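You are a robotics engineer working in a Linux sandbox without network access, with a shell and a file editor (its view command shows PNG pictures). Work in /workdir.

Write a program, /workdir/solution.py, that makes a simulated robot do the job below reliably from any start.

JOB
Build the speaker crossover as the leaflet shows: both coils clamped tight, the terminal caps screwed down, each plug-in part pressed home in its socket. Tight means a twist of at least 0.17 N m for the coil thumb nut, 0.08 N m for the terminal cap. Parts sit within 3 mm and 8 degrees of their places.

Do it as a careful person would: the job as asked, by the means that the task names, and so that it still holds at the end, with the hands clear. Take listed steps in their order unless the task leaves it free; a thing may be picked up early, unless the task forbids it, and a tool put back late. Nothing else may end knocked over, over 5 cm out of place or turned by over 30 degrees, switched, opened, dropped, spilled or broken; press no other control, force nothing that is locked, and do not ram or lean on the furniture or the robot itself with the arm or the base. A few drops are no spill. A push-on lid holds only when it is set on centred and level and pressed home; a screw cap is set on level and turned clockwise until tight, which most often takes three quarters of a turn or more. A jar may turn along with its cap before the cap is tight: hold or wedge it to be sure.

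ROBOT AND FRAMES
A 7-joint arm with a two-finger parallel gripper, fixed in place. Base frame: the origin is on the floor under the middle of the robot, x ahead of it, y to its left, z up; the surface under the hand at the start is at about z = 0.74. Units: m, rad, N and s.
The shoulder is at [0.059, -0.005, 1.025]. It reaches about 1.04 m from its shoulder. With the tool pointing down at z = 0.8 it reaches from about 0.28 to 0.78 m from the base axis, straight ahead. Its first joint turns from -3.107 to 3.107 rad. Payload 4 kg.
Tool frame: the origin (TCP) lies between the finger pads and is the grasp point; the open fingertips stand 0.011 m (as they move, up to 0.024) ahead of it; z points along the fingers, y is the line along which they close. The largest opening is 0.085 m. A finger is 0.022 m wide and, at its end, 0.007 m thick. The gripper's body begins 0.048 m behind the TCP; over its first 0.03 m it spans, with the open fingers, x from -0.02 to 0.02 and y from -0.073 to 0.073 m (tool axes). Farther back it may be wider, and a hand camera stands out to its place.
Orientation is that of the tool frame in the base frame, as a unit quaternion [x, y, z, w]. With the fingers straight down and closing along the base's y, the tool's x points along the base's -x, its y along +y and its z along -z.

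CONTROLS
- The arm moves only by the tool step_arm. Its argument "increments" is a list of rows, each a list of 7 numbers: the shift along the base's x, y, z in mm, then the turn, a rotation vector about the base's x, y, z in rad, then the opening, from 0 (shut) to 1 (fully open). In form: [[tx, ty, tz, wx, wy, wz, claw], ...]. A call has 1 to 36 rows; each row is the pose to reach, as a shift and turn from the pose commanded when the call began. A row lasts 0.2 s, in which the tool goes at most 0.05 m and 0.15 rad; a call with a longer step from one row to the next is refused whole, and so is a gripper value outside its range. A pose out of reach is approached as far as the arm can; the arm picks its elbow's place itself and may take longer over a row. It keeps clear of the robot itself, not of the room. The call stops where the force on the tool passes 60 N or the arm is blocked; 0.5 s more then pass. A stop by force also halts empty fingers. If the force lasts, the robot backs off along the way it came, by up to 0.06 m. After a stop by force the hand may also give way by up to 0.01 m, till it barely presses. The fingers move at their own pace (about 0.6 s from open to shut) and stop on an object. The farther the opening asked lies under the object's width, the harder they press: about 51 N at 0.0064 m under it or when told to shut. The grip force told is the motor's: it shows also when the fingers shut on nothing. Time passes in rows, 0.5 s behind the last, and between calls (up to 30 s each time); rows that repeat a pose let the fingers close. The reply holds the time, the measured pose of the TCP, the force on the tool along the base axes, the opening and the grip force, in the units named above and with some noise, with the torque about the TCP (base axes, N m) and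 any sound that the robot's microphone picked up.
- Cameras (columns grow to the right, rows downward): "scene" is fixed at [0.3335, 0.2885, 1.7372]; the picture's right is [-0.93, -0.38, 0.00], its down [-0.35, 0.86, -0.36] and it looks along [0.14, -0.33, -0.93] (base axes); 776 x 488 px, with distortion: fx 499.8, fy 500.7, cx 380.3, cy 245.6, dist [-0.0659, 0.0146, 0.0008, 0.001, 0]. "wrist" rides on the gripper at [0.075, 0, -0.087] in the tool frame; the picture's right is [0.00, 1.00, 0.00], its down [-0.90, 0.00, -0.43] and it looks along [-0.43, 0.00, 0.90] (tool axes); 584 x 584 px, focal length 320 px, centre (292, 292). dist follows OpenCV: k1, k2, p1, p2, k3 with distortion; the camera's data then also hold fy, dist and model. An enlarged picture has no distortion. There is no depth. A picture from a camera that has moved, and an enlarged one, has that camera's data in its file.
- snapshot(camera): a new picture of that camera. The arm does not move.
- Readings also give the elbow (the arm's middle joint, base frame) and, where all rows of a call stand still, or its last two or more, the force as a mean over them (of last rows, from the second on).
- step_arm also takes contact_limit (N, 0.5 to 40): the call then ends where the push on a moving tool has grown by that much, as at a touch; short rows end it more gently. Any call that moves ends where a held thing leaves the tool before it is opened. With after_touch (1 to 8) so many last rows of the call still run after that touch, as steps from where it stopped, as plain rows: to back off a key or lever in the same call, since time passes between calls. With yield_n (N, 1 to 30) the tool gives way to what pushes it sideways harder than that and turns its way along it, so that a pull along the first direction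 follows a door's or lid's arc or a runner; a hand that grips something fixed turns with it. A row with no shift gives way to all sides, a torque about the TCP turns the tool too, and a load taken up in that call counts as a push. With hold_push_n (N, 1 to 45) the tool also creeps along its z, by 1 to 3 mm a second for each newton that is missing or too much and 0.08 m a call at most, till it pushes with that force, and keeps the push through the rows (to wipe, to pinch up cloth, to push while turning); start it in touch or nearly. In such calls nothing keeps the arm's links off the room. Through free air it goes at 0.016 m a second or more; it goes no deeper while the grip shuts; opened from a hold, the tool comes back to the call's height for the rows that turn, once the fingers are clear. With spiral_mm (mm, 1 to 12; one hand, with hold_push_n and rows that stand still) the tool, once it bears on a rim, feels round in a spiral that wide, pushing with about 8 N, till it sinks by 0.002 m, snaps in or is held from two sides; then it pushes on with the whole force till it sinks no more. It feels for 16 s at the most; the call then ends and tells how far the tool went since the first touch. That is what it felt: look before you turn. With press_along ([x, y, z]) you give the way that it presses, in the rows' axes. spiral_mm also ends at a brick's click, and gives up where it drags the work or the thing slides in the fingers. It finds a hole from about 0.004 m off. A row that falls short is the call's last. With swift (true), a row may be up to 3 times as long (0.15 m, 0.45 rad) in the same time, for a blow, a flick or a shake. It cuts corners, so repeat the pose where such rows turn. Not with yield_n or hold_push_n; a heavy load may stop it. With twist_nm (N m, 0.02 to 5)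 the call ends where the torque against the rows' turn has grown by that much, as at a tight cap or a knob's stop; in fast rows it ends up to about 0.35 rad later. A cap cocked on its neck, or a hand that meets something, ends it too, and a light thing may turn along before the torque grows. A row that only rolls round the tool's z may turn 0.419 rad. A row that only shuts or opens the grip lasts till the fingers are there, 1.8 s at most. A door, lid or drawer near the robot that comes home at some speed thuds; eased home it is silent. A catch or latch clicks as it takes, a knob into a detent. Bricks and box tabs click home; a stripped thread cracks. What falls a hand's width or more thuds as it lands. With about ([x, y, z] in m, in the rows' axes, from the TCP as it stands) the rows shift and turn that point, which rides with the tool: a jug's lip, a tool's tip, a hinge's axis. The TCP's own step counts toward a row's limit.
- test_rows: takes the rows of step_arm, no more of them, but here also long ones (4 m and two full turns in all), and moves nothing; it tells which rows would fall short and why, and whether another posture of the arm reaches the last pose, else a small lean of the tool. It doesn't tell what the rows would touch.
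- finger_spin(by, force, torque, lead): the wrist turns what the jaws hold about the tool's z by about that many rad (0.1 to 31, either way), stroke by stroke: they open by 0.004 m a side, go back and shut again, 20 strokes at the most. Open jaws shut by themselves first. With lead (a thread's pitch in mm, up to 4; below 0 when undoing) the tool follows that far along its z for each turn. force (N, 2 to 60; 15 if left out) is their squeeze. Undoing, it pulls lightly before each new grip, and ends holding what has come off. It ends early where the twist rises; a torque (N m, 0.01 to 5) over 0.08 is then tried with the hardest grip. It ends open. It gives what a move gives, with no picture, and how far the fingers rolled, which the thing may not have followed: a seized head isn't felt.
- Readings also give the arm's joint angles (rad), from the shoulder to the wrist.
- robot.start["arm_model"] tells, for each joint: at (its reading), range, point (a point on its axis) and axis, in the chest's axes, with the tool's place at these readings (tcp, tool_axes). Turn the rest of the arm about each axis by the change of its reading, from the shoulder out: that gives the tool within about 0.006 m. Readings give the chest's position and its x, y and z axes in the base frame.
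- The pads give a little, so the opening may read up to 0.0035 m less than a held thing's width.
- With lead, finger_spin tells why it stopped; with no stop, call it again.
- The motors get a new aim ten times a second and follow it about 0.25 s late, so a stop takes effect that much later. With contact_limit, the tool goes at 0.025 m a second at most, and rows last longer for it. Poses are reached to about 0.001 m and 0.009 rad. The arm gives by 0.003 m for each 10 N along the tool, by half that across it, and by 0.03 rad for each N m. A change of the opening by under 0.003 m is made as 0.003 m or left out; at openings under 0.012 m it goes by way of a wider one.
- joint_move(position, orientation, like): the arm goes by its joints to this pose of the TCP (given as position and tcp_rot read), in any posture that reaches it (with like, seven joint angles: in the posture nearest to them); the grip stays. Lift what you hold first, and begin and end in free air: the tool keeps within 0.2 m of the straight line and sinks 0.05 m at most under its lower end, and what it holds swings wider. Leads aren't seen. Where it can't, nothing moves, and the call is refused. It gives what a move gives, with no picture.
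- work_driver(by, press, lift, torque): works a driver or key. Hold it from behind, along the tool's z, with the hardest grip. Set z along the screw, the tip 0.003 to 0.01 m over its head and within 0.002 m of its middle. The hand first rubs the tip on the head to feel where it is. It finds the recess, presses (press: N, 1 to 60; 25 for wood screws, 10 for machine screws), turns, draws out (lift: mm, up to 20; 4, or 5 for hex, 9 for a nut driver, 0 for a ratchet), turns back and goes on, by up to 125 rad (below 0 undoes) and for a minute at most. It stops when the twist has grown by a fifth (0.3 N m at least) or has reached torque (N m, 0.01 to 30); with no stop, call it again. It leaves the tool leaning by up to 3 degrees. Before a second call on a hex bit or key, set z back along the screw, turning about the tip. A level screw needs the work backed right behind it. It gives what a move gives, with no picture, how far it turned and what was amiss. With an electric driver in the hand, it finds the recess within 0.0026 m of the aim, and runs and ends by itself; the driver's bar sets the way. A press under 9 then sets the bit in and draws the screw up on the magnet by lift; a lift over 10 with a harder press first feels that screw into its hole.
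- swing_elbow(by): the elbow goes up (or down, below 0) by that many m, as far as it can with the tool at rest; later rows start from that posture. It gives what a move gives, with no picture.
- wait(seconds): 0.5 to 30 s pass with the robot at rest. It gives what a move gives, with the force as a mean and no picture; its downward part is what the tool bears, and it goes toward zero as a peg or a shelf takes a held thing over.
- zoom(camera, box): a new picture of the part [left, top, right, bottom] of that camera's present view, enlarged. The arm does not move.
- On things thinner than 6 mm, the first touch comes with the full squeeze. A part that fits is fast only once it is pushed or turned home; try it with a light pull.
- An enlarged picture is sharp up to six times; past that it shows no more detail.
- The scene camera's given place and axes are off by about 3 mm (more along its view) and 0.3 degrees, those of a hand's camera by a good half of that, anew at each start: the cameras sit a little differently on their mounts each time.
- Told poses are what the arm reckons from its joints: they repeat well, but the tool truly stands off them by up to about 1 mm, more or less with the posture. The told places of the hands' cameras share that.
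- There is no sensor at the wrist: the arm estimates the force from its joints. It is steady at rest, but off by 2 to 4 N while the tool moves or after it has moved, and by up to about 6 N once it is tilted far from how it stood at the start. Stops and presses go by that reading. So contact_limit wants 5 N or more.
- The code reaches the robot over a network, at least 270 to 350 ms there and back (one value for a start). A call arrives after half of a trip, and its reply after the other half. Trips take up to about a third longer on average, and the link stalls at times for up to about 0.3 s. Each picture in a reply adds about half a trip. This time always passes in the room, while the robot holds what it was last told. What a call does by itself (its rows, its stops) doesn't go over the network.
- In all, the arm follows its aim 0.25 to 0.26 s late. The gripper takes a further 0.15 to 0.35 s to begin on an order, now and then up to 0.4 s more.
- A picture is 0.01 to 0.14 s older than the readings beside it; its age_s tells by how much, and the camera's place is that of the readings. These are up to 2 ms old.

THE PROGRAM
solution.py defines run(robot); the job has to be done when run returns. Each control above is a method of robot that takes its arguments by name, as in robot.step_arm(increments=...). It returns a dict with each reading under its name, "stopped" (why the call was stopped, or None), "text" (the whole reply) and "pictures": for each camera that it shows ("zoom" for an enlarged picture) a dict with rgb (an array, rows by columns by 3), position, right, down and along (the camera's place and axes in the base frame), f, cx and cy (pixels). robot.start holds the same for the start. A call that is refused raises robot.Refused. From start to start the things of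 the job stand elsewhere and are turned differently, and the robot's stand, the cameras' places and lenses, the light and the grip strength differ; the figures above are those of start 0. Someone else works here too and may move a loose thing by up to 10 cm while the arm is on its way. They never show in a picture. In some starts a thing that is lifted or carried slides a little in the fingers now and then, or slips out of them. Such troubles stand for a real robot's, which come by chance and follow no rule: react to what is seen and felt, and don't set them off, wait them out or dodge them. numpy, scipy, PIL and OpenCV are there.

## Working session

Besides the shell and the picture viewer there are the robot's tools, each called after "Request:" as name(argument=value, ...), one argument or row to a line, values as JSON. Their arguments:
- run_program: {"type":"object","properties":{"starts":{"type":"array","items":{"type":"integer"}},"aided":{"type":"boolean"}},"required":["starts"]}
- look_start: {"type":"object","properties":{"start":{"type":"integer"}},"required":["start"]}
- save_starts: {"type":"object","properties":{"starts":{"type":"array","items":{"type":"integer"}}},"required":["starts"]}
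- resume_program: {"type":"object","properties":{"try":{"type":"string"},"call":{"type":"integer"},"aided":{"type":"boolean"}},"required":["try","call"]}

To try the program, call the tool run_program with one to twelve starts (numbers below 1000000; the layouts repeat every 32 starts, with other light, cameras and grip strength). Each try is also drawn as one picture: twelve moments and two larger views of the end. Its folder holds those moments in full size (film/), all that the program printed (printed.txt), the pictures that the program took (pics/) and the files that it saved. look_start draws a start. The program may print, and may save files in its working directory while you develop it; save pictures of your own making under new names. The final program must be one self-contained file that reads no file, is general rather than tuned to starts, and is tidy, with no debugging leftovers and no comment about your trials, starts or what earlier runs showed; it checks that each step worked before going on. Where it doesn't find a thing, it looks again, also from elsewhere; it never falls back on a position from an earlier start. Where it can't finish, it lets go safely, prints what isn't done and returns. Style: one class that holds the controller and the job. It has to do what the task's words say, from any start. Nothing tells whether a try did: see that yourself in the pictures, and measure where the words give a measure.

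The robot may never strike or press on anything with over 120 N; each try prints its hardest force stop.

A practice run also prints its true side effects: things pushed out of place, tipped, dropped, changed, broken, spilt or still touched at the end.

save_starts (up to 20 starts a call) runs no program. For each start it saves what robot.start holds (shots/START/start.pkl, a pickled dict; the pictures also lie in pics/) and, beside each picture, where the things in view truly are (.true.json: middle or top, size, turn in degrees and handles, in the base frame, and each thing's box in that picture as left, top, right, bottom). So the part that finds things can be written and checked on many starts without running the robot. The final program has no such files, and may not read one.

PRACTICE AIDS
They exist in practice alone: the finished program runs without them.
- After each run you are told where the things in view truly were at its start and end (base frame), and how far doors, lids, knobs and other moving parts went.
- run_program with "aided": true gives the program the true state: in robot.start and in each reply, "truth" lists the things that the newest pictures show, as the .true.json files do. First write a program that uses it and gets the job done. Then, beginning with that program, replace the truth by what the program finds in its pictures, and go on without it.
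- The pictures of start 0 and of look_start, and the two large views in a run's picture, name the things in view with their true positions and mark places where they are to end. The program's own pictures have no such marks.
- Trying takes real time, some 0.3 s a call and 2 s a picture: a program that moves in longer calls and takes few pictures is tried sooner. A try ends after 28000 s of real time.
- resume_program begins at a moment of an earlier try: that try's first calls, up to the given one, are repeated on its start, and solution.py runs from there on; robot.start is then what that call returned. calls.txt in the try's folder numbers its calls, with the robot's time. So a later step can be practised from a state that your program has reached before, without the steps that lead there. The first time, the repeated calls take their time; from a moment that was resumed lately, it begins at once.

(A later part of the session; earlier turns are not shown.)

```bash
cd /workdir; cat src/b_vision.py
```

```text
# ---------------------------------------------------------------- fitting parts to pictures
# A part's own frame lies in the middle of its body, z up as it is to stand, its pins along x.

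Outline = namedtuple('Outline', 'points tangents normals sides radii weights pins marks')


@cache
def relief():
    """The heights of the mat, the foam and the board with its fittings, on a grid of 1 mm."""
    grid = np.dstack(np.mgrid[-400:401, -300:301, 0:1])
    tops = [(solid, solid.pose[2, 3] + solid.half[2]) for solid in fixtures()]
    return np.max([top * (distance(solid, grid + (0, 0, top - 1)) < 0) for solid, top in tops], 0)


def ground(x, y):
    """The height of what a loose part can lie on."""
    return relief()[np.clip(x + 400.5, 0, 800).astype(int), np.clip(y + 300.5, 0, 600).astype(int)]


@cache
def outline(spec):
    """Samples along a part's edges. An edge's normal is the sum of its two faces' normals; a cylinder's flanks
    are its axis, set off by the radius to one side as the camera sees it."""
    half, rows, up = np.array(spec.size) / 2, [], np.array([0, 0, 1.0])

    def line(start, end, count, normal, side, radius, weight=1.0, pin=False):
        way = np.subtract(end, start)
        length = np.linalg.norm(way)
        for share in (np.arange(count) + 0.5) / count:
            rows.append((start + way * share, way / length, normal, side, radius, weight * length / count, pin, pin))

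    def circle(radius, z, count, outward, upward, rounding=0.0, weight=1.0):
        for angle in np.arange(count) * 2 * np.pi / count:
            radial = np.array([np.cos(angle), np.sin(angle), 0])
            rows.append(((radius - rounding) * radial + (z - upward * rounding) * up, np.cross(up, radial),
                         outward * radial + upward * up, 0, rounding, weight * 2 * np.pi * radius / count,
                         False, not outward * upward))

    if spec.round:
        radius = half[0] - {'coil': 0.6, 'nut': 0.3, 'cap': 0.2}.get(spec.kind, 0.1)
        rounding = 1.2 if spec.kind == 'plug' else 0.7
        circle(radius, half[2] - (2 if spec.kind == 'coil' else 0), 24, 1, 1, rounding)
        circle(half[0] if spec.kind == 'coil' else radius, -half[2], 24, 1, -1, rounding)
        for side in (-1, 1):
            line(-(half[2] - 1) * up, (half[2] - 1) * up, int(half[2] / 2) + 1, 0 * up, side, radius)
        for end in {'plug': (), 'cap': (-1,)}.get(spec.kind, (-1, 1)):
            circle(3.4, end * half[2], 10, 0, 0.99 * end, weight=2.5)
        if spec.kind == 'coil':
            circle(half[0] - 2, half[2], 16, 0, 0.99)
            circle(radius, 2 - half[2], 24, 0.99, 0)
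    else:
        boxes = [(half, 0)]
        if spec.name == 'fuse':
            overhang, height = FUSE_LIP
            boxes = [(half - (overhang, overhang, height / 2), -height / 2), (np.append(half[:2], height / 2), half[2] - height / 2)]
        for (corner, level), (along, first, second) in product(boxes, [np.roll(np.eye(3), step, 0) for step in range(3)]):
            for normal in (first + second, first - second, second - first, -first - second):
                middle, reach = normal * (corner - 0.7) + level * up, along * (corner - 0.7)
                if normal[2] * level >= 0:
                    line(middle - reach, middle + reach, int(reach.sum() / 2.5) + 1, normal, 0, 0.7)
    for x in (-spec.pitch / 2, spec.pitch / 2) if spec.pitch else ():
        for side in (-1, 1):
            line(np.array([x, 0, -half[2] - 0.5]), (x, 0, -half[2] - PIN_LENGTH + 1.5), 4, 0 * up, side, 0.75, 1.5, True)
    return Outline(*(np.array(column, np.float32) for column in zip(*rows)))


def likeness(tone, colour):
    """How well each pixel has this colour, from 0 to 1."""
    return np.max([np.clip(np.minimum(tone - low, high - tone) / soft * 0.5 + 0.5, 0, 1).prod(-1)
                   for low, high, soft in np.array(COLOURS[colour], np.float32)], 0)


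def edges(tone, sigma):
    """Sharp edges as (cos, sin) of twice their normal's angle, of length 1 where they stand out clearly."""
    smooth = blur(tone * np.float32([0.5, 0.5, 1]), sigma)
    across, down = cv2.Sobel(smooth, -1, 1, 0), cv2.Sobel(smooth, -1, 0, 1)
    field = np.dstack([(across ** 2 - down ** 2).sum(2), 2 * (across * down).sum(2)])
    power = np.linalg.norm(field, axis=2) + 1e-12
    slope = np.sqrt(power)
    around, noise = blur(slope, 2.5 * sigma), np.median(slope)
    return field * (np.maximum(slope - around, 0) / (around + 3 * noise) / power)[..., None]


def evidence(view, spec, middle, white):
    """The view cut down to the part's surroundings, with maps of edges and of colour steps at three scales."""
    right = np.cross(view.matrix[2, :3], view.matrix[1, :3])
    here, beside = project(view, [middle, middle + right / np.linalg.norm(right)])
    scale, reach = np.linalg.norm(beside - here), 0.6 * max(spec.size) + 26
    zoom = min(4.0 / scale, 1.0)
    size = int(2 * reach * scale * zoom)
    warp = np.array([[zoom, 0, size / 2 - zoom * here[0]], [0, zoom, size / 2 - zoom * here[1]], [0, 0, 1]])
    per_mm = scale * zoom
    rgb = cv2.warpAffine(blur(view.rgb.astype(np.float32), 0.4 / zoom), warp[:2], (size, size), borderMode=cv2.BORDER_REPLICATE)
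    tone = tones(rgb) - white
    edge, colour = edges(tone, 0.8), likeness(blur(tone, 0.8), spec.colour)
    maps = []
    for millimetres in (2.0, 0.7, 0.4 if spec.kind in ('nut', 'cap') else 0.25):
        sigma = max(millimetres * per_mm, 0.7)
        soft = blur(colour, sigma + 0.1 * per_mm)
        step = np.dstack([cv2.Sobel(soft, -1, 1, 0), cv2.Sobel(soft, -1, 0, 1)]) * (sigma + 0.1 * per_mm) * 0.31
        spread = blur(edge, sigma) * np.hypot(sigma, 0.8) * 1.3
        spread /= np.maximum(np.linalg.norm(spread, axis=2, keepdims=True), 1)
        maps.append(np.dstack([spread, step]).astype(np.float32))
    return View(maps, warp @ view.matrix, view.eye)


def agreement(spec, poses, views, scale):
    """For each pose, how well the part's edges and colour agree with the views: about 1 for a clear match."""
    model = outline(spec)
    rotations, total = poses[:, :3, :3].astype(np.float32), 0
    body = 1 - model.pins
    for view in views:
        eye = np.einsum('nji,nj->ni', rotations, view.eye - poses[:, :3, 3]).astype(np.float32)
        rays = model.points.T - eye[:, :, None]
        (tx, ty, tz), (rx, ry, rz) = model.tangents.T, rays.transpose(1, 0, 2)
        across = np.stack([ty * rz - tz * ry, tz * rx - tx * rz, tx * ry - ty * rx], 1)
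        span = np.sqrt((across ** 2).sum(1))
        across /= span[:, None] + 1e-6
        side = np.clip(model.sides + (across * model.normals.T).sum(1), -1, 1)
        lens = (view.matrix[:, :3] @ rotations).astype(np.float32)
        pixels = lens @ (rays + across * (side * model.radii)[:, None])
        pixels = (pixels[:, :2] / pixels[:, 2:]).transpose(0, 2, 1)
        nx, ny = (inv(view.matrix[:, :3]).T[:2].astype(np.float32) @ rotations @ across).transpose(1, 0, 2)
        length = np.hypot(nx, ny) + 1e-12
        nx, ny = nx / length, ny / length
        seen = sample(view.rgb[scale], np.ascontiguousarray(pixels))
        edge = seen[..., 0] * (nx * nx - ny * ny) + seen[..., 1] * 2 * nx * ny
        step = -side * (seen[..., 2] * nx + seen[..., 3] * ny)
        weights = model.weights * span / np.linalg.norm(eye, axis=1, keepdims=True)
        rim = (np.abs(side) >= 1) * body
        inner = (1 - rim) * body * np.clip(-(rays * model.normals.T).sum(1) / 40, 0, 1)
        if spec.pitch:
            share = np.clip((model.points[:, 2] + spec.size[2] / 2) / np.minimum(rz, -1e-3), 0, 1)
            x, y = model.points[:, 0] - share * rx, -share * ry
            if spec.round:
                covered = np.hypot(x, y) < spec.size[0] / 2
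            else:
                covered = (np.abs(x) < spec.size[0] / 2) & (np.abs(y) < spec.size[1] / 2)
            inner += 2 * model.pins * ((eye[:, 2:] < -spec.size[2] / 2) | ~covered)
        total += (weights * (rim * (edge + step) + 0.5 * inner * (edge - 0.15 * model.marks))).sum(1) / (weights * rim).sum(1) / 2
    return total / len(views)


@cache
def hull(spec):
    """Points on a part's body, and its pins' tips."""
    model = outline(spec)
    body = (model.points + model.normals * model.radii[:, None] * 0.8)[model.pins == 0]
    if spec.round:
        body = np.vstack([body] + [body[:24] * (1, 1, share) for share in (-0.5, 0, 0.5)])
    foot = -spec.size[2] / 2 - (PIN_LENGTH if spec.pitch else 0)
    return body, np.array([(-spec.pitch / 2, 0, foot), (spec.pitch / 2, 0, foot)])


def floating(spec, poses):
    """For each pose, how far the part hangs over the ground; pins may stick in it."""
    gaps = []
    for points in hull(spec):
        x, y, z = (poses[:, :3, :3] @ points.T + poses[:, :3, 3:]).transpose(1, 0, 2)
        gaps.append((z - ground(x, y)).min(1))
    return np.minimum(gaps[0], np.maximum(gaps[1], 0))


def jiggled(poses, axes, spread, random):
    """The poses, each shifted and turned about its middle by chance; `spread` is in mm and degrees along `axes`."""
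    steps = random.normal(size=(len(poses), 6)) * spread * random.uniform(0.2, 1.3, (len(poses), 1))
    steps *= random.random(steps.shape) < 0.6
    poses = poses.copy()
    poses[:, :3, 3] += steps[:, :3] @ axes.T
    poses[:, :3, :3] = Rotation.from_rotvec(np.radians(steps[:, 3:]) @ axes.T).as_matrix() @ poses[:, :3, :3]
    return poses


def spins(axis, degrees):
    poses = np.tile(np.eye(4), (len(degrees), 1, 1))
    poses[:, :3, :3] = Rotation.from_euler(axis, np.reshape(degrees, (-1, 1)), degrees=True).as_matrix()
    return poses


def climb(spec, poses, views, penalty, axes=np.eye(3), freedom=np.ones(6), flips=True):
    """The best pose near any of these, with its score: many climbers on coarse maps, ever fewer on finer ones."""
    random = np.random.default_rng(0)
    spread = np.array([1, 1, 1, 4, 4, 4]) * freedom
    for scale, keep, rounds, stride in ((0, 120, 3, 3.0), (0, 40, 3, 1.8), (1, 20, 4, 1.2), (1, 6, 4, 0.7),
                                        (2, 2, 4, 0.4), (2, 1, 4, 0.2)):
        def rate(some):
            return agreement(spec, some, views, scale) - penalty(some)

        scores = rate(poses)
        order = np.argsort(-scores)[:keep]
        poses, scores = poses[order], scores[order]
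        brood = min(600 // len(poses), 120)
        for _ in range(rounds):
            young = jiggled(np.repeat(poses, brood, 0), axes, spread * stride, random)
            count = len(young)
            if spec.round and spec.pitch:
                young = young @ spins('z', random.normal(size=count) * 40 * stride * (random.random(count) < 0.4))
            if flips and scale == 1:
                quarters = random.integers(4, size=count) * (random.random(count) < 0.3)
                young = young @ spins('y', quarters * (180 if spec.round else 90))
            rated = rate(young).reshape(-1, brood)
            best = young.reshape(-1, brood, 4, 4)[np.arange(len(poses)), rated.argmax(1)]
            better = rated.max(1) > scores
            poses[better], scores[better] = best[better], rated.max(1)[better]
    return scores[0], poses[0]


def body_tones(spec, part, views, white):
    """The tones that the views show well inside the part's outline."""
    points = carry(part, hull(spec)[0] * np.reshape([0.4, 0.6, 0.8], (3, 1, 1)))
    return np.vstack([tones(sample(blur(view.rgb, 1.0), project(view, points))) for view in views]) - white


def judge(spec, part, views, white):
    """How sure it is that the views show the part in this pose: over 0.3 for a fair match."""
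    maps = [evidence(view, spec, part[:3, 3], white) for view in views]
    filled = likeness(body_tones(spec, part, views, white), spec.colour).mean()
    return agreement(spec, part[None], maps, 2)[0] * ramp(filled, 0.1, 0.6)


def fit_loose(spec, middle, views, white):
    """The pose of a part that lies, stands or leans somewhere near this point."""
    random, count = np.random.default_rng(0), 3000
    usual, rare = (90, [0, 180]) if spec.kind == 'plug' else (0, [90, 90, 180])
    resting = np.where(random.random(count) < 0.7, usual, random.choice(rare, count))
    poses = spins('z', random.uniform(0, 360, count)) @ spins('x', resting)
    poses = poses @ spins('z', random.uniform(0, 360, count) * (spec.round | (random.random(count) < 0.1)))
    poses = jiggled(poses, np.eye(3), np.outer(random.random(count) < 0.4, (0, 0, 0, 30, 30, 0)), random)
    poses[:, :2, 3] = middle[:2] + random.normal(size=(count, 2)) * 4
    poses[:, 2, 3] = -50
    poses[:, 2, 3] -= floating(spec, poses) - random.uniform(0, 10, count) * (random.random(count) < 0.15)

    def penalty(some):
        return 0.15 * ramp(np.abs(floating(spec, some)), 1, 12) + 0.04 * (some[:, 2, 2] < -0.6)

    maps = [evidence(view, spec, middle, white) for view in views]
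    _, part = climb(spec, poses, maps, penalty)
    if spec.kind in ('disc', 'nut') and part[2, 2] < 0:
        part = part @ turn('x', 180)
    if (flat := laid_flat(spec, part)) is not None:
        slid = jiggled(np.repeat(flat[None], 30, 0), np.eye(3), (1, 1, 0, 0, 0, 2), random)
        _, part = climb(spec, slid, maps, penalty, freedom=np.array([1, 1, 0, 0, 0, 1]), flips=False)
    return part


def fit_held(spec, expected, hand, view, white):
    """The pose of a part between the pads, where it may have slid and tipped from the expected one."""
    random, freedom = np.random.default_rng(0), np.array([1, 0.2, 1, 0.1, 1, 0.1])
    poses = np.repeat(expected[None], 1500, 0)
    poses[1:] = jiggled(poses[1:], hand[:3, :3], freedom * (5, 2, 5, 5, 12, 5), random)

    def penalty(some):
        slid = np.linalg.norm(some[:, :3, 3] - expected[:3, 3], axis=1)
        tipped = np.degrees(np.linalg.norm(some[:, :3, 2] - expected[:3, 2], axis=1))
        return 0.06 * (2 - np.exp(-(slid / 2) ** 2) - np.exp(-(tipped / 3) ** 2))

    maps = [evidence(view, spec, expected[:3, 3], white)]
    return climb(spec, poses, maps, penalty, hand[:3, :3], freedom, flips=False)[1]


def laid_flat(spec, part):
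    """The pose set exactly level on the ground, if the part rests in its usual way on one level; else None."""
    down = -part[2, :3]
    usual = np.array([0, 0, -1.0]) if not spec.pitch else down * (spec.round, 1, 0)
    if spec.name == 'fuse':
        usual[2] = -FUSE_LIP[0] / (spec.size[2] - FUSE_LIP[1])
    usual = usual / max(np.linalg.norm(usual), 1e-9)
    if down @ usual < np.cos(np.radians(7 if spec.pitch else 10)):
        return None
    flat = part @ pose(rotvec=np.cross(usual, down))
    body, pins = hull(spec)
    x, y, z = carry(flat, np.vstack([body * 0.88, pins * (0.9 if spec.pitch else 0)])).T
    level = ground(*flat[:2, 3])
    height = level + (body @ usual).max() + 0.15
    if (ground(x, y) > np.maximum(level, z + 1)).any() or abs(flat[2, 3] - height) > 3.5:
        return None
    return placed(flat, (*flat[:2, 3], height))


# ---------------------------------------------------------------- searching the table

Sighting = namedtuple('Sighting', 'score spec part light')


def spot_parts(view, specs, white):
    """For each spec, the places in this view where a closed outline of its size holds its colour: (score, x, y)."""
    corners = unproject(view, [(0, 0), (0, 584), (584, 0), (584, 584)], 16)[:, :2]
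    low, high = np.maximum(corners.min(0), (-470, -275)), np.minimum(corners.max(0), (470, 330))
    xs, ys = np.arange(low[0], high[0]), np.arange(low[1], high[1])
    if min(len(xs), len(ys)) < 30:
        return [[] for _ in specs]
    rgb = top_view(view._replace(rgb=blur(view.rgb, 0.7)), xs, ys, 16)
    valid = cv2.erode((rgb.sum(2) > 0).astype(np.float32), np.ones((7, 7)))
    tone = tones(rgb) - white
    edge = edges(tone, 0.8) * valid[..., None]
    angles = np.arange(16) * np.pi / 8
    facing = [ramp(blur(edge @ np.float32([np.cos(2 * angle), np.sin(2 * angle)]), 0.8), 0, 0.15) for angle in angles[:8]]
    facing = [np.pad(cv2.dilate(strength, np.ones((2, 2))), 45) for strength in facing] * 2
    tone, valid = blur(tone, 0.8)[::2, ::2], valid[::2, ::2]

    def outlined(angle, strength, radius):
        row, column = 45 + round(radius * np.sin(angle)), 45 + round(radius * np.cos(angle))
        return strength[row:row + len(ys):2, column:column + len(xs):2]

    def mean_between(image, inner, outer):
        radii = np.hypot(*np.mgrid[-48:49:2, -48:49:2])
        kernel = ((radii >= inner) & (radii <= outer)).astype(np.float32)
        return cv2.filter2D(image, -1, kernel / kernel.sum())

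    found = []
    for spec in specs:
        inner, outer = min(spec.size[0], max(spec.size[1:])) / 2, np.linalg.norm(spec.size) / 2
        closed = np.mean([np.max([outlined(angle, strength, radius) for radius in np.arange(inner - 3, outer + 1, 2)], 0)
                          for angle, strength in zip(angles, facing)], 0)
        colour = likeness(tone, spec.colour) * valid
        within, beyond = mean_between(colour, 0, inner - 1), mean_between(colour, inner + 5, outer + 6)
        score = blur(closed ** 2 * (0.15 + within) * (1 - 0.7 * beyond), 0.8)
        peaks = np.argwhere((score == cv2.dilate(score, np.ones((11, 11)))) & (score > 0.15))
        found.append([(score[row, column], xs[2 * column], ys[2 * row]) for row, column in peaks])
    return found


def find_parts(views, wanted, white, trust):
    """The poses of the wanted parts, by spec; each thing on the table counts as one part only.
    `trust` weighs a sighting of a spec at a point."""
    kinds = list({(spec.size, spec.colour): spec for spec in wanted}.values())
    spots = [sum(lists, []) for lists in zip(*(spot_parts(view, kinds, white) for view in views))]
    sightings = []
    for spec, found in zip(kinds, spots):
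        tried = []
        for score, x, y in sorted(found, reverse=True):
            point = np.array([x, y, 16.0])
            if score < 0.25 or len(tried) > 12:
                break
            near = [view for view in views if np.abs(project(view, point) - 292).max() < 292 - max(spec.size)]
            if near and trust(spec, point) and all(np.linalg.norm(point - other) > 14 for other in tried):
                tried.append(point)
                near = sorted(near, key=lambda view: np.linalg.norm(view.eye - point))[:3]
                part = fit_loose(spec, point, near, white)
                score = np.sqrt(score) * judge(spec, part, near, white) * trust(spec, part[:3, 3])
                sightings.append(Sighting(score, spec, part, np.median(body_tones(spec, part, near, white)[..., 2])))
    things = []
    for sighting in sorted(sightings, key=lambda sighting: -sighting.score):
        same = [thing for thing in things if distance(body_of(thing[0].spec, thing[0].part), sighting.part[:3, 3]) < 3]
        if same:
            same[0].append(sighting)
        elif sighting.score > 0.1:
            things.append([sighting])

    def fitting(spec, thing):
        return next((sighting for sighting in thing if sighting.spec.size == spec.size
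                     and (sighting.spec.colour == spec.colour or spec.kind == 'plug')), Sighting(0, spec, None, 0))

    table = [[fitting(spec, thing) for thing in things] for spec in wanted]
    scores = np.reshape([[sighting.score for sighting in row] for row in table], (len(wanted), -1))
    chosen = {wanted[row]: table[row][column] for row, column in zip(*linear_sum_assignment(scores, maximize=True))
              if scores[row, column] > 0.1}
    bright, dull = (spec for spec in KIT if spec.name.endswith('resistor'))
    if bright in chosen and dull in chosen and chosen[bright].light < chosen[dull].light:
        chosen[bright], chosen[dull] = chosen[dull], chosen[bright]
    return {spec: sighting.part for spec, sighting in chosen.items()}


def find_white(views):
    """The tones of the grey mat, against which all colours are told."""
    xs, ys = np.arange(-340.0, -130, 4), np.arange(-215.0, 100, 4)
    pixels = np.vstack([top_view(view, xs, ys, MAT_TOP).reshape(-1, 3) for view in views])
    return np.median(tones(pixels[pixels.sum(1) > 0]), 0)


def find_leaflet(views, white):
    """The pose of the middle of the leaflet's front edge, by where the white paper meets the table."""
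    xs, ys = np.arange(-480.0, 480, 2), np.arange(60.0, 400, 2)
    paper, count = 0, 0
    for view in views:
        rgb = top_view(view, xs, ys, 0)
        valid = rgb.sum(2) > 0
        red, blue, light = np.moveaxis(tones(rgb) - white, -1, 0)
        paper, count = paper + valid * (red - blue < 0.35) * ramp(light, -0.35, -0.1) * (red > -0.1), count + valid
    paper = np.where(count > 0, paper / np.maximum(count, 1), 0.3).astype(np.float32)
    paper[inside(BORDER, *np.meshgrid(xs, ys))] = 0
    template = np.zeros((17, 231), np.float32)
    template[:8, 10:-10], template[8:], template[8:, 10:-10] = -1, -1, 1
    options = []
    for yaw in np.arange(-25, 25.1, 1):
        warp = cv2.getRotationMatrix2D((len(xs) / 2, len(ys) / 3), yaw, 1)
        response = cv2.filter2D(cv2.warpAffine(paper, warp, paper.shape[::-1]), -1, template, borderType=cv2.BORDER_CONSTANT)
        _, best, _, pixel = cv2.minMaxLoc(response)
        column, row = cv2.invertAffineTransform(warp) @ (*pixel, 1)
        options.append((best / (9 * 211), xs[0] + 2 * column, ys[0] + 2 * row - 1, yaw))
    score, x, y, yaw = max(options)
    return score, shift(x, y) @ turn('z', yaw)
```

```bash
cd /workdir; cat src/c_plan.py src/d_arm.py
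```

```text
# ---------------------------------------------------------------- room for the hand

Solid = namedtuple('Solid', 'pose half rounding')
MOST_LEAN = 61


def block(rectangle, top):
    left, right, front, back = rectangle
    return Solid(shift((left + right) / 2, (front + back) / 2, top - 100), ((right - left) / 2, (back - front) / 2, 100), 0)


def pillar(x, y, radius, top):
    return Solid(shift(x, y, top - 100), (radius, radius, 100), radius)


# The cloth to the left of the mat; the leads and the amplifier to its right.
SURROUNDINGS = [block((-900, -420, -300, 400), 45), block((420, 900, -300, 400), 10), block((395, 900, 235, 700), 150)]


def body_of(spec, part, margin=0.0):
    half = np.array(spec.size) / 2 + margin
    return Solid(part, half, half[0] * spec.round)


def pins_of(spec, part):
    return Solid(part @ shift(z=-(spec.size[2] + PIN_LENGTH) / 2), (spec.pitch / 2 + 1, 1, PIN_LENGTH / 2), 0)


def seat_of(spec):
    """The part's pose in its place."""
    return shift(*spec.place) @ shift(z=spec.size[2] / 2)


@cache
def fixtures():
    """The table, the mat, the foam strips and the board with its studs, posts and sockets."""
    solids = [block((-900, 900, -900, 900), 0), block(MAT, MAT_TOP), block(BOARD, BOARD_TOP)]
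    solids += [block(strip, FOAM_TOP) for strip in FOAMS]
    solids += [pillar(*place, 3, top) for place, top in (STUD_TOPS | POST_TOPS).items()]
    solids += [pillar(*place, 8.5, POST_SEAT) for place in POST_TOPS]
    for spec in KIT:
        if spec.pitch:
            (x, y, _), (half_x, half_y, _) = spec.place, np.array(spec.size) / 2 + 1
            solids.append(block((x - half_x, x + half_x, y - half_y, y + half_y), SOCKET_TOP))
    return solids


def distance(solid, points):
    """How far the points lie outside the solid; below 0 inside it."""
    local = np.abs(carry(inv(solid.pose), points)) - solid.half
    x, y, z = local[..., 0] + solid.rounding, local[..., 1] + solid.rounding, local[..., 2]
    side = np.hypot(np.maximum(x, 0), np.maximum(y, 0)) + np.minimum(np.maximum(x, y), 0) - solid.rounding
    return np.hypot(np.maximum(side, 0), np.maximum(z, 0)) + np.minimum(np.maximum(side, z), 0)


def finger_tip(width):
    """How far the fingertips stand ahead of the TCP at this opening."""
    return np.sqrt(57.1 ** 2 - (width / 2 - 4.9) ** 2) - 32.5


@cache
def hand_points(width):
    """Balls (x, y, z, radius) in the tool frame that outline the hand; the bulky pieces have a margin."""
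    tip, pad = finger_tip(width), width / 2
    half = [(x, pad + y, tip, 0) for x in (-11, -5.5, 0, 5.5, 11) for y in (0, 7)]
    half += [(x, pad + y, tip - z, 0) for x in (-11, 11) for y in (0, 7) for z in (6, 13, 22, 36)]
    half += [(x, pad + 13, tip - z, 0) for x in (-7.5, 0, 7.5) for z in (6, 14, 24)]
    half += [(x, pad + y, tip - z, 2) for x in (-10, 10) for y, z in ((17, 36), (27, 42), (35, 48))]
    half += [(x, y, -48, 2) for x in (-20, 20) for y in (0, 25, 50, min(pad + 40, 73))]
    half += [(87, 13, -83, 3), (101, 13, -108, 3), (65, 13, -92, 3), (-53, 14, -82, 2), (-53, 14, -122, 2),
             (-36, 14, -82, 2), (85, 48, -145, 4), (85, 48, -170, 4), (85, 0, -158, 8), (35, 48, -158, 8)]
    axis = [(0, 0, -z, radius) for z, radius in ((115, 42), (150, 50), (200, 52), (255, 55), (310, 62))]
    return np.array(half + [(x, -y, z, radius) for x, y, z, radius in half] + axis, float)


def clearance(tools, width, solids):
    """For each tool pose, the least gap between the hand and the solids, up to 30."""
    tools, balls = np.asarray(tools), hand_points(width)
    points = np.einsum('nij,pj->npi', tools[:, :3, :3], balls[:, :3]) + tools[:, None, :3, 3]
    middles = points.mean(0)
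    margins = np.linalg.norm(points - middles, axis=2).max(0) + balls[:, 3] + 30
    gaps = np.full(len(tools), 30.0)
    for solid in solids:
        near = distance(solid, middles) < margins
        if near.any():
            gaps = np.minimum(gaps, (distance(solid, points[:, near]) - balls[near, 3]).min(1))
    return gaps


def arm_strain(tool, shoulder):
    """How awkward a pose is for the arm with its elbow up: 0 is easy, over 1 is out of reach."""
    upper_arm, forearm, hand = 420.8, 314.3, 309.5
    span = tool[:3, 3] - hand * tool[:3, 2] - shoulder
    length = np.linalg.norm(span)
    stretch = max((length - 660) / 58, (300 - length) / 50, 0)
    if stretch > 1:
        return stretch
    ahead = span / length
    up = np.array([0, 0, 1]) - ahead * ahead[2]
    along = (upper_arm ** 2 - forearm ** 2 + length ** 2) / (2 * length)
    elbow = ahead * along + up / np.linalg.norm(up) * np.sqrt(upper_arm ** 2 - along ** 2)
    bend = np.degrees(np.arccos(np.clip((span - elbow) @ tool[:3, 2] / forearm, -1, 1)))
    return max(stretch, (bend - 98) / 15)


def between(start, goal, stride, extra_turn=0):
    """Poses in small steps up to the goal; the yaw goes the short way round, plus the extra turn."""
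    (lean, yaw), (last_lean, last_yaw) = lean_and_yaw(start), lean_and_yaw(goal)
    swing, way = wrap(last_yaw - yaw) + extra_turn, goal[:3, 3] - start[:3, 3]
    angle = np.hypot(np.radians(swing), np.linalg.norm(last_lean - lean))
    angle += 0.3 * min(abs(np.radians(swing)), np.linalg.norm(last_lean - lean))
    count = int(max(np.linalg.norm(way) / stride, angle / 0.14)) + 1
    return [tool_pose(start[:3, 3] + way * share, yaw + swing * share, lean + (last_lean - lean) * share)
            for share in np.arange(1, count + 1) / count]


def lean_of(tool):
    return np.degrees(np.arccos(np.clip(-tool[2, 2], -1, 1)))


def backed_off(tool, length):
    """The tool drawn back upwards, in the plane between its pads."""
    way = np.array([0, 0, 1]) - tool[:3, 1] * tool[2, 1]
    return shift(*way * length / np.linalg.norm(way)) @ tool


# ---------------------------------------------------------------- ways to hold a part

# tools: poses of the tool in the part's frame, all turned alike; costs: how slight or lopsided each hold is.
Holds = namedtuple('Holds', 'tools costs width pitch')


@cache
def holds_of(spec):
    length, thickness, height = spec.size
    sides = [(range(0, 360, 15), length, 0)] if spec.round else [((90, 270), length, thickness), ((0, 180), thickness, length)]
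    tips, rim, found = np.mgrid[-14:15:2, 0:1, -8:17].reshape(3, -1).T + (0, 0, 0.5), 2.5 if spec.round else 1.5, []
    for yaws, width, breadth in sides:
        face = np.mgrid[-0.47:0.47:17j, 0:1, -0.47:0.47:17j].reshape(3, -1).T * (breadth, 0, height)
        for pitch in range(-180, 180, 5):
            turned = turn('y', pitch) @ DOWN
            points = face @ turned[:3, :3]
            covered = (np.abs(points[:, 0] - tips[:, :1]) < 11 - rim) & (points[:, 2] < tips[:, 2:] - rim)
            extent = covered.mean(1) * height if spec.round else np.sqrt(covered.mean(1) * height * breadth)
            middles = covered @ points / np.maximum(covered.sum(1, keepdims=True), 1)
            costs = ramp(-extent, -11, -3) + np.linalg.norm(middles, axis=1) / 30 + np.abs(middles - tips)[:, 0] / 20
            usable = (extent > 3.4) & (tips[:, 2] - (hull(spec)[0] @ turned[:3, 2]).min() < 34)
            tools = np.repeat(turned[None], usable.sum(), 0)
            tools[:, :3, 3] = carry(turned, tips[usable] - (0, 0, finger_tip(width)))
            found += [Holds(turn('z', yaw) @ tools, costs[usable], width, pitch) for yaw in yaws]
    return found


def pinches_of(spec, part):
    """Rough grips from all sides, by whatever faces, corners or pins stand out: (tool pose, width, cost)."""
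    points = carry(part, np.vstack(hull(spec)))
    lowest = max(points[:, 2].min(), ground(*part[:2, 3]))
    for yaw, pitch, aside in product(range(0, 360, 10), (0, 15, -15, 30, -30), (0, 3, -3, 6, -6)):
        tips = shift(*part[:2, 3], lowest + 1.5 + 11 * abs(np.sin(np.radians(pitch))))
        tips = tips @ turn('z', yaw) @ shift(x=aside) @ turn('y', pitch) @ DOWN
        x, y, z = carry(inv(tips), points).T
        x, y = (values[(np.abs(x) < 11.5) & (z < 0)] for values in (x, y))
        if len(y) > 5:
            low, high = y.min(), y.max()
            first, second = x[y < low + 1.2].mean(), x[y > high - 1.2].mean()
            tool = tips @ shift(y=(low + high) / 2, z=-finger_tip(high - low))
            yield tool, round(high - low), abs(first - second) / 6 + abs(first + second) / 30 + abs(pitch) / 40


@cache
def rests_of(spec):
    """The ways a part can be set down: which of its directions then points down, and a cost for what is left to do."""
    around = [np.array([np.sin(angle), np.cos(angle), 0]) for angle in np.radians(np.arange(0, 360, 5 if spec.round else 180))]
    up = np.array([0, 0, 1.0])
    if spec.pitch:
        return [(down, 0.8 * down[0] ** 2) for down in around] + [(up, 3)]
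    return [(-up, 0)] + [(up, 0)] * (spec.kind in ('disc', 'nut')) + [(down, 2.5) for down in around]


def best_rest(spec, tool):
    """For a tool pose in the part's frame: the cost of the best way to set the part down, and its direction down."""
    downs, costs = map(np.array, zip(*rests_of(spec)))
    leans = np.arccos(np.clip(downs @ tool[:3, 2], -1, 1))
    costs = costs + leans ** 2 + 2 * np.abs(downs @ tool[:3, 1]) + 100 * (leans > np.radians(MOST_LEAN))
    return costs.min(), downs[costs.argmin()]


def resting(spec, down):
    """The part's pose on the mat's level with this direction down, over the origin."""
    rotation, _ = Rotation.align_vectors([(0, 0, -1)], [down])
    depth = np.hypot(*down[:2]) * spec.size[1] / 2 + abs(down[2]) * spec.size[2] / 2
    return pose((0, 0, MAT_TOP + depth), rotation.as_rotvec())


def seats_of(spec):
    """All poses in which the part sits right in its place."""
    return seat_of(spec) @ spins('z', (0, 180) if spec.pitch else range(0, 360, 30))


class Trouble(Exception):
    """A step did not work out."""


class Crossover:
    """The controller and the job."""

    def __init__(self, robot):
        self.robot = robot
        self.reading = robot.start
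        self.width = 85.0
        self.frame = np.eye(4)
        self.camera = inv(self.hand) @ camera_pose(robot.start['pictures']['wrist'])
        self.camera_error = np.eye(4)
        self.leaflet = Solid(shift(0, 160, 0) @ turn('x', -15) @ shift(0, 50, 135), (280, 50, 135), 0)
        self.white = None
        self.loose = {}  # the poses of the parts that lie about, by spec
        self.mounted = []
        self.held = None  # the pose of the held part in the tool frame
        self.surveys = 0
        self.doubted = []  # (colour, point) where a closer look showed no such part
        self.barred = []  # tool poses that did not work out

    # ------------------------------------------------------------ moving

    @property
    def hand(self):
        """The measured pose of the tool."""
        rotvec = Rotation.from_quat(self.reading['tcp_rot']).as_rotvec()
        return inv(self.frame) @ pose(np.array(self.reading['position']) * 1000, rotvec)

    @property
    def shoulder(self):
        return carry(inv(self.frame), (60, 0, 1025))

    def solids(self, without=None):
        """All that the hand has to keep clear of."""
        loose = [(spec, part) for spec, part in self.loose.items() if spec != without]
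        return (fixtures() + SURROUNDINGS + [self.leaflet] + [body_of(spec, part, 1.5) for spec, part in loose]
                + [pins_of(spec, part) for spec, part in loose if spec.pitch]
                + [body_of(spec, seat_of(spec)) for spec in self.mounted if spec != without])

    def rows(self, start, path):
        """The rows that lead from the start through the poses of the path."""
        axes, rows, last = self.frame[:3, :3], [], np.zeros(3)
        for tool in path:
            rotvec = rotvec_of(tool @ inv(start))
            other_way = rotvec * (1 - 2 * np.pi / max(np.linalg.norm(rotvec), 1e-9))
            last = min(rotvec, other_way, key=lambda option: np.linalg.norm(option - last))
            rows.append([*map(float, axes @ (tool - start)[:3, 3]), *map(float, axes @ last), self.width / 85])
        return rows

    def follow(self, path, **options):
        """Runs a path of small steps; tells why it was stopped, if it was."""
        start = self.hand
        while path:
            rows = self.rows(start, path[:36])
            count = next((index for index, row in enumerate(rows) if np.linalg.norm(row[3:6]) > 3), len(rows))
            self.reading = self.robot.step_arm(increments=rows[:count], **options)
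            if self.reading['stopped']:
                return self.reading['stopped']
            start, path = path[count - 1], path[count:]
        return None

    def move(self, goal, stride=40, **options):
        return self.follow(between(self.hand, goal, stride), **options)

    def in_reach(self, path):
        picks = np.unique(np.linspace(0, len(path) - 1, 36).round().astype(int))
        rows = self.rows(self.hand, path)
        try:
            return 'would fall short' not in self.robot.test_rows(increments=[rows[index] for index in picks])
        except self.robot.Refused:
            return False

    def wrist_roll(self, tool):
        """The last joint's angle in this pose, roughly, in degrees; its stops lie near 180 either way."""
        return wrap(lean_and_yaw(tool)[1] - bearing(tool[:3, 3] - 309.5 * tool[:3, 2] - self.shoulder) - 180)

    def routes(self, goal, level):
        """Paths to the goal by way of a safe level, the likeliest first."""
        start = self.hand
        joints = np.degrees(self.reading['joint angles'])
        roll = joints[6] - joints[4] * np.cos(np.radians(joints[5]))
        roll += wrap(self.wrist_roll(start) - roll)
        rolled = roll + wrap(lean_and_yaw(goal)[1] - lean_and_yaw(start)[1])
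        rolled += wrap(self.wrist_roll(goal) - rolled)
        extra_turns = sorted((0, -360, 360), key=lambda extra: abs(rolled + extra) + 0.07 * abs(extra))[:2]
        first, last = (placed(tool, (*tool[:2, 3], max(tool[2, 3], level))) for tool in (start, goal))
        middle = np.array([*(self.shoulder[:2] + (0, 480)), level + 40])
        for extra in extra_turns:
            yield between(start, first, 40) + between(first, last, 45, extra) + between(last, goal, 40)
            before, after = (tool_pose(middle, lean_and_yaw(tool)[1]) for tool in (start, goal))
            yield (between(start, first, 40) + between(first, before, 45) + between(before, after, 45, extra)
                   + between(after, last, 45) + between(last, goal, 40))

    def travel(self, goal, then=()):
        """Goes to a pose in free air, on a route from whose end the poses `then` are in reach too."""
        onward = [step for before, after in zip([goal, *then], then) for step in between(before, after, 40)]
        level = 105 if self.held is None else 135
        for fresh_posture in (False, True):
            if fresh_posture:
                self.unwind(goal)
            for path in self.routes(goal, level):
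                gaps = clearance([self.hand] + path, self.width, [self.leaflet])
                if gaps.min() > min(gaps[0], gaps[-1], 12) - 2 and self.in_reach(path + onward):
                    if self.follow(path):
                        raise Trouble('the arm was stopped on its way')
                    return
        self.barred.append(goal)
        raise Trouble('no route for the arm')

    def unwind(self, goal):
        """Takes the plain posture, high over the table, with the wrist rolled for this goal."""
        self.move(shift(z=max(170 - self.hand[2, 3], 0)) @ self.hand)
        roll = np.clip(self.wrist_roll(goal), -140, 140)
        tool = self.frame @ tool_pose((*(self.shoulder[:2] + (0, 450)), 220), roll + 270)
        like = [np.radians(bearing(self.frame[:3, 1])), 0.3, 0, 1.6, 0, 1.25, np.radians(roll)]
        try:
            self.reading = self.robot.joint_move(position=(tool[:3, 3] / 1000).tolist(), like=[*map(float, like)],
                                                 orientation=Rotation.from_matrix(tool[:3, :3]).as_quat().tolist())
        except self.robot.Refused as refusal:
            raise Trouble('the arm cannot change its posture') from refusal

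    def effort(self, tool):
        """A cost for choosing between poses: awkwardness, lean, the turn that it takes to get there, past failures."""
        strain, roll = arm_strain(tool, self.shoulder), self.wrist_roll(tool)
        if strain > 0.9:
            return np.inf
        failures = sum(np.linalg.norm((tool - other)[:3, 3]) < 60 and np.linalg.norm((tool - other)[:3, :3]) < 0.45
                       for other in self.barred)
        return (strain + np.radians(lean_of(tool)) + abs(roll - self.wrist_roll(self.hand)) / 200
                + 0.5 * ramp(abs(roll), 150, 180) + 2 * failures)

    def easiest(self, tools, width, room, without=None, costs=0):
        """The index of the easiest of these poses among those that leave the hand so much room."""
        costs = np.array([self.effort(tool) for tool in tools]) + costs
        order = np.argsort(costs)[:np.isfinite(costs).sum()]
        for first in range(0, len(order), 40):
            some = order[first:first + 40]
            roomy = clearance(np.array(tools)[some], width, self.solids(without)) > room
            if roomy.any():
                return some[roomy.argmax()]
        raise Trouble('no room for the hand')

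    def set_fingers(self, width):
        self.width = float(np.clip(width, 0, 85))
        self.follow([self.hand])

    def feel_way(self, goal, force=10):
        """Goes slowly towards the goal, until something is touched."""
        return self.move(goal, stride=4, contact_limit=force)

    def back_off(self, length):
        self.move(backed_off(self.hand, length), stride=15)

    # ------------------------------------------------------------ looking

    def view_of(self, picture):
        return make_view(picture, inv(self.frame) @ camera_pose(picture) @ self.camera_error)

    def crop(self, tool, point, radius):
        """The square of the hand camera's picture that holds a ball round the point, or None if it is behind."""
        lens = self.robot.start['pictures']['wrist']
        x, y, depth = carry(inv(tool @ self.camera), point)
        if depth < 30:
            return None
        column, row = lens['cx'] + lens['f'] * x / depth, lens['cy'] + lens['f'] * y / depth
        half = max(lens['f'] * radius * np.linalg.norm((x, y, depth)) / depth ** 2, 48)
        return np.array([column - half, row - half, column + half, row + half])

    def take_picture(self, point, radius):
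        box = np.clip(self.crop(self.hand, point, radius), 0, 584).round().astype(int)
        return self.robot.zoom(camera='wrist', box=box.tolist())['pictures']['zoom']

    def look(self, point, radius, offset, rolls=None):
        """A picture of the ball round the point, taken from about that offset, with no finger in the way."""
        point = np.asarray(point, float)
        outward = np.append((point - self.shoulder)[:2], 0)
        outward /= np.linalg.norm(outward)
        yaws = [bearing(outward) + 180 + roll for roll in rolls or range(-165, 166, 30)]
        yaws += [] if rolls else [lean_and_yaw(self.hand)[1]]
        tools, costs = [], []
        for back in (0, -40, 40, 80, 120, 170, 220):
            for lean in np.radians([0, 12, 24, 36, -12]):
                for yaw in yaws:
                    tool = tool_pose((0, 0, 0), yaw, lean * np.cross(outward, (0, 0, 1)))
                    tool[:3, 3] = point + offset - back * outward - carry(tool, self.camera[:3, 3])
                    box = self.crop(tool, point, radius)
                    if box is not None:
                        tools.append(tool)
                        costs.append(abs(back) / 50 + max(-box[:2].min(), box[2] - 584, box[3] - 345, 0) / 15)
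        self.width = 85.0
        self.travel(tools[self.easiest(tools, self.width, 12, costs=costs)])
        return self.take_picture(point, radius)

    def locate_board(self):
        """Finds the job frame with both cameras, moving the arm aside if it hides too much."""
        pictures, home = list(self.robot.start['pictures'].values()), self.hand
        for angle in (40, -40, 0, None):
            score, frame = find_mat([make_view(picture, camera_pose(picture)) for picture in pictures])
            if score > 0.4:
                self.frame = frame
                return
            if angle is not None:
                self.move(turn('z', angle - bearing(home[:3, 3])) @ home)
                pictures += [self.robot.snapshot(camera=name)['pictures'][name] for name in ('scene', 'wrist')]
        raise Trouble('the board was not found')

    def calibrate(self):
        """Fits the board's pose and the hand camera's true mount to the sockets' bores, seen from several sides."""
        rough, seen = self.frame, []

        def apply(values):
            self.frame = rough @ pose(values[:3], (0, 0, values[3] / 100))
            self.camera_error = pose(values[4:7], values[7:] / 300)

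        def residuals(values):
            apply(values)
            errors = [values / (30, 30, 0.7, 5, 2, 2, 2, 1.2, 1.2, 1.2) * 0.4]
            for picture, indices, pixels in seen:
                view = self.view_of(picture)
                scale = np.linalg.norm(BORES[indices] - view.eye, axis=1, keepdims=True) / picture['f']
                errors.append(((project(view, BORES[indices]) - pixels) * scale).ravel())
            return np.concatenate(errors)

        values = np.zeros(10)
        rolls = [-150, -60, 30, 120, 150, -20, -110, 75]
        sign = -1 if self.wrist_roll(self.hand) > 0 else 1
        for count, roll in enumerate(rolls):
            middle = np.array([0 if count == 0 else 60 * (-1) ** count, -38, BORE_LEVEL])
            height = 230 if count == 0 else 160
            picture = self.look(middle, 0.47 * height, (0, 0, height), rolls=[sign * roll])
            bores = find_bores(self.view_of(picture), 12 if len(seen) else 30)
            if bores:
                seen.append((picture, [index for index, _ in bores], np.array([pixel for _, pixel in bores])))
                fit = least_squares(residuals, values, loss='soft_l1', f_scale=0.3)
                values = fit.x
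                apply(values)
                if len(seen) >= 4 and np.median(np.abs(fit.fun[10:])) < 0.4:
                    return
        raise Trouble('the sockets were not found')
```

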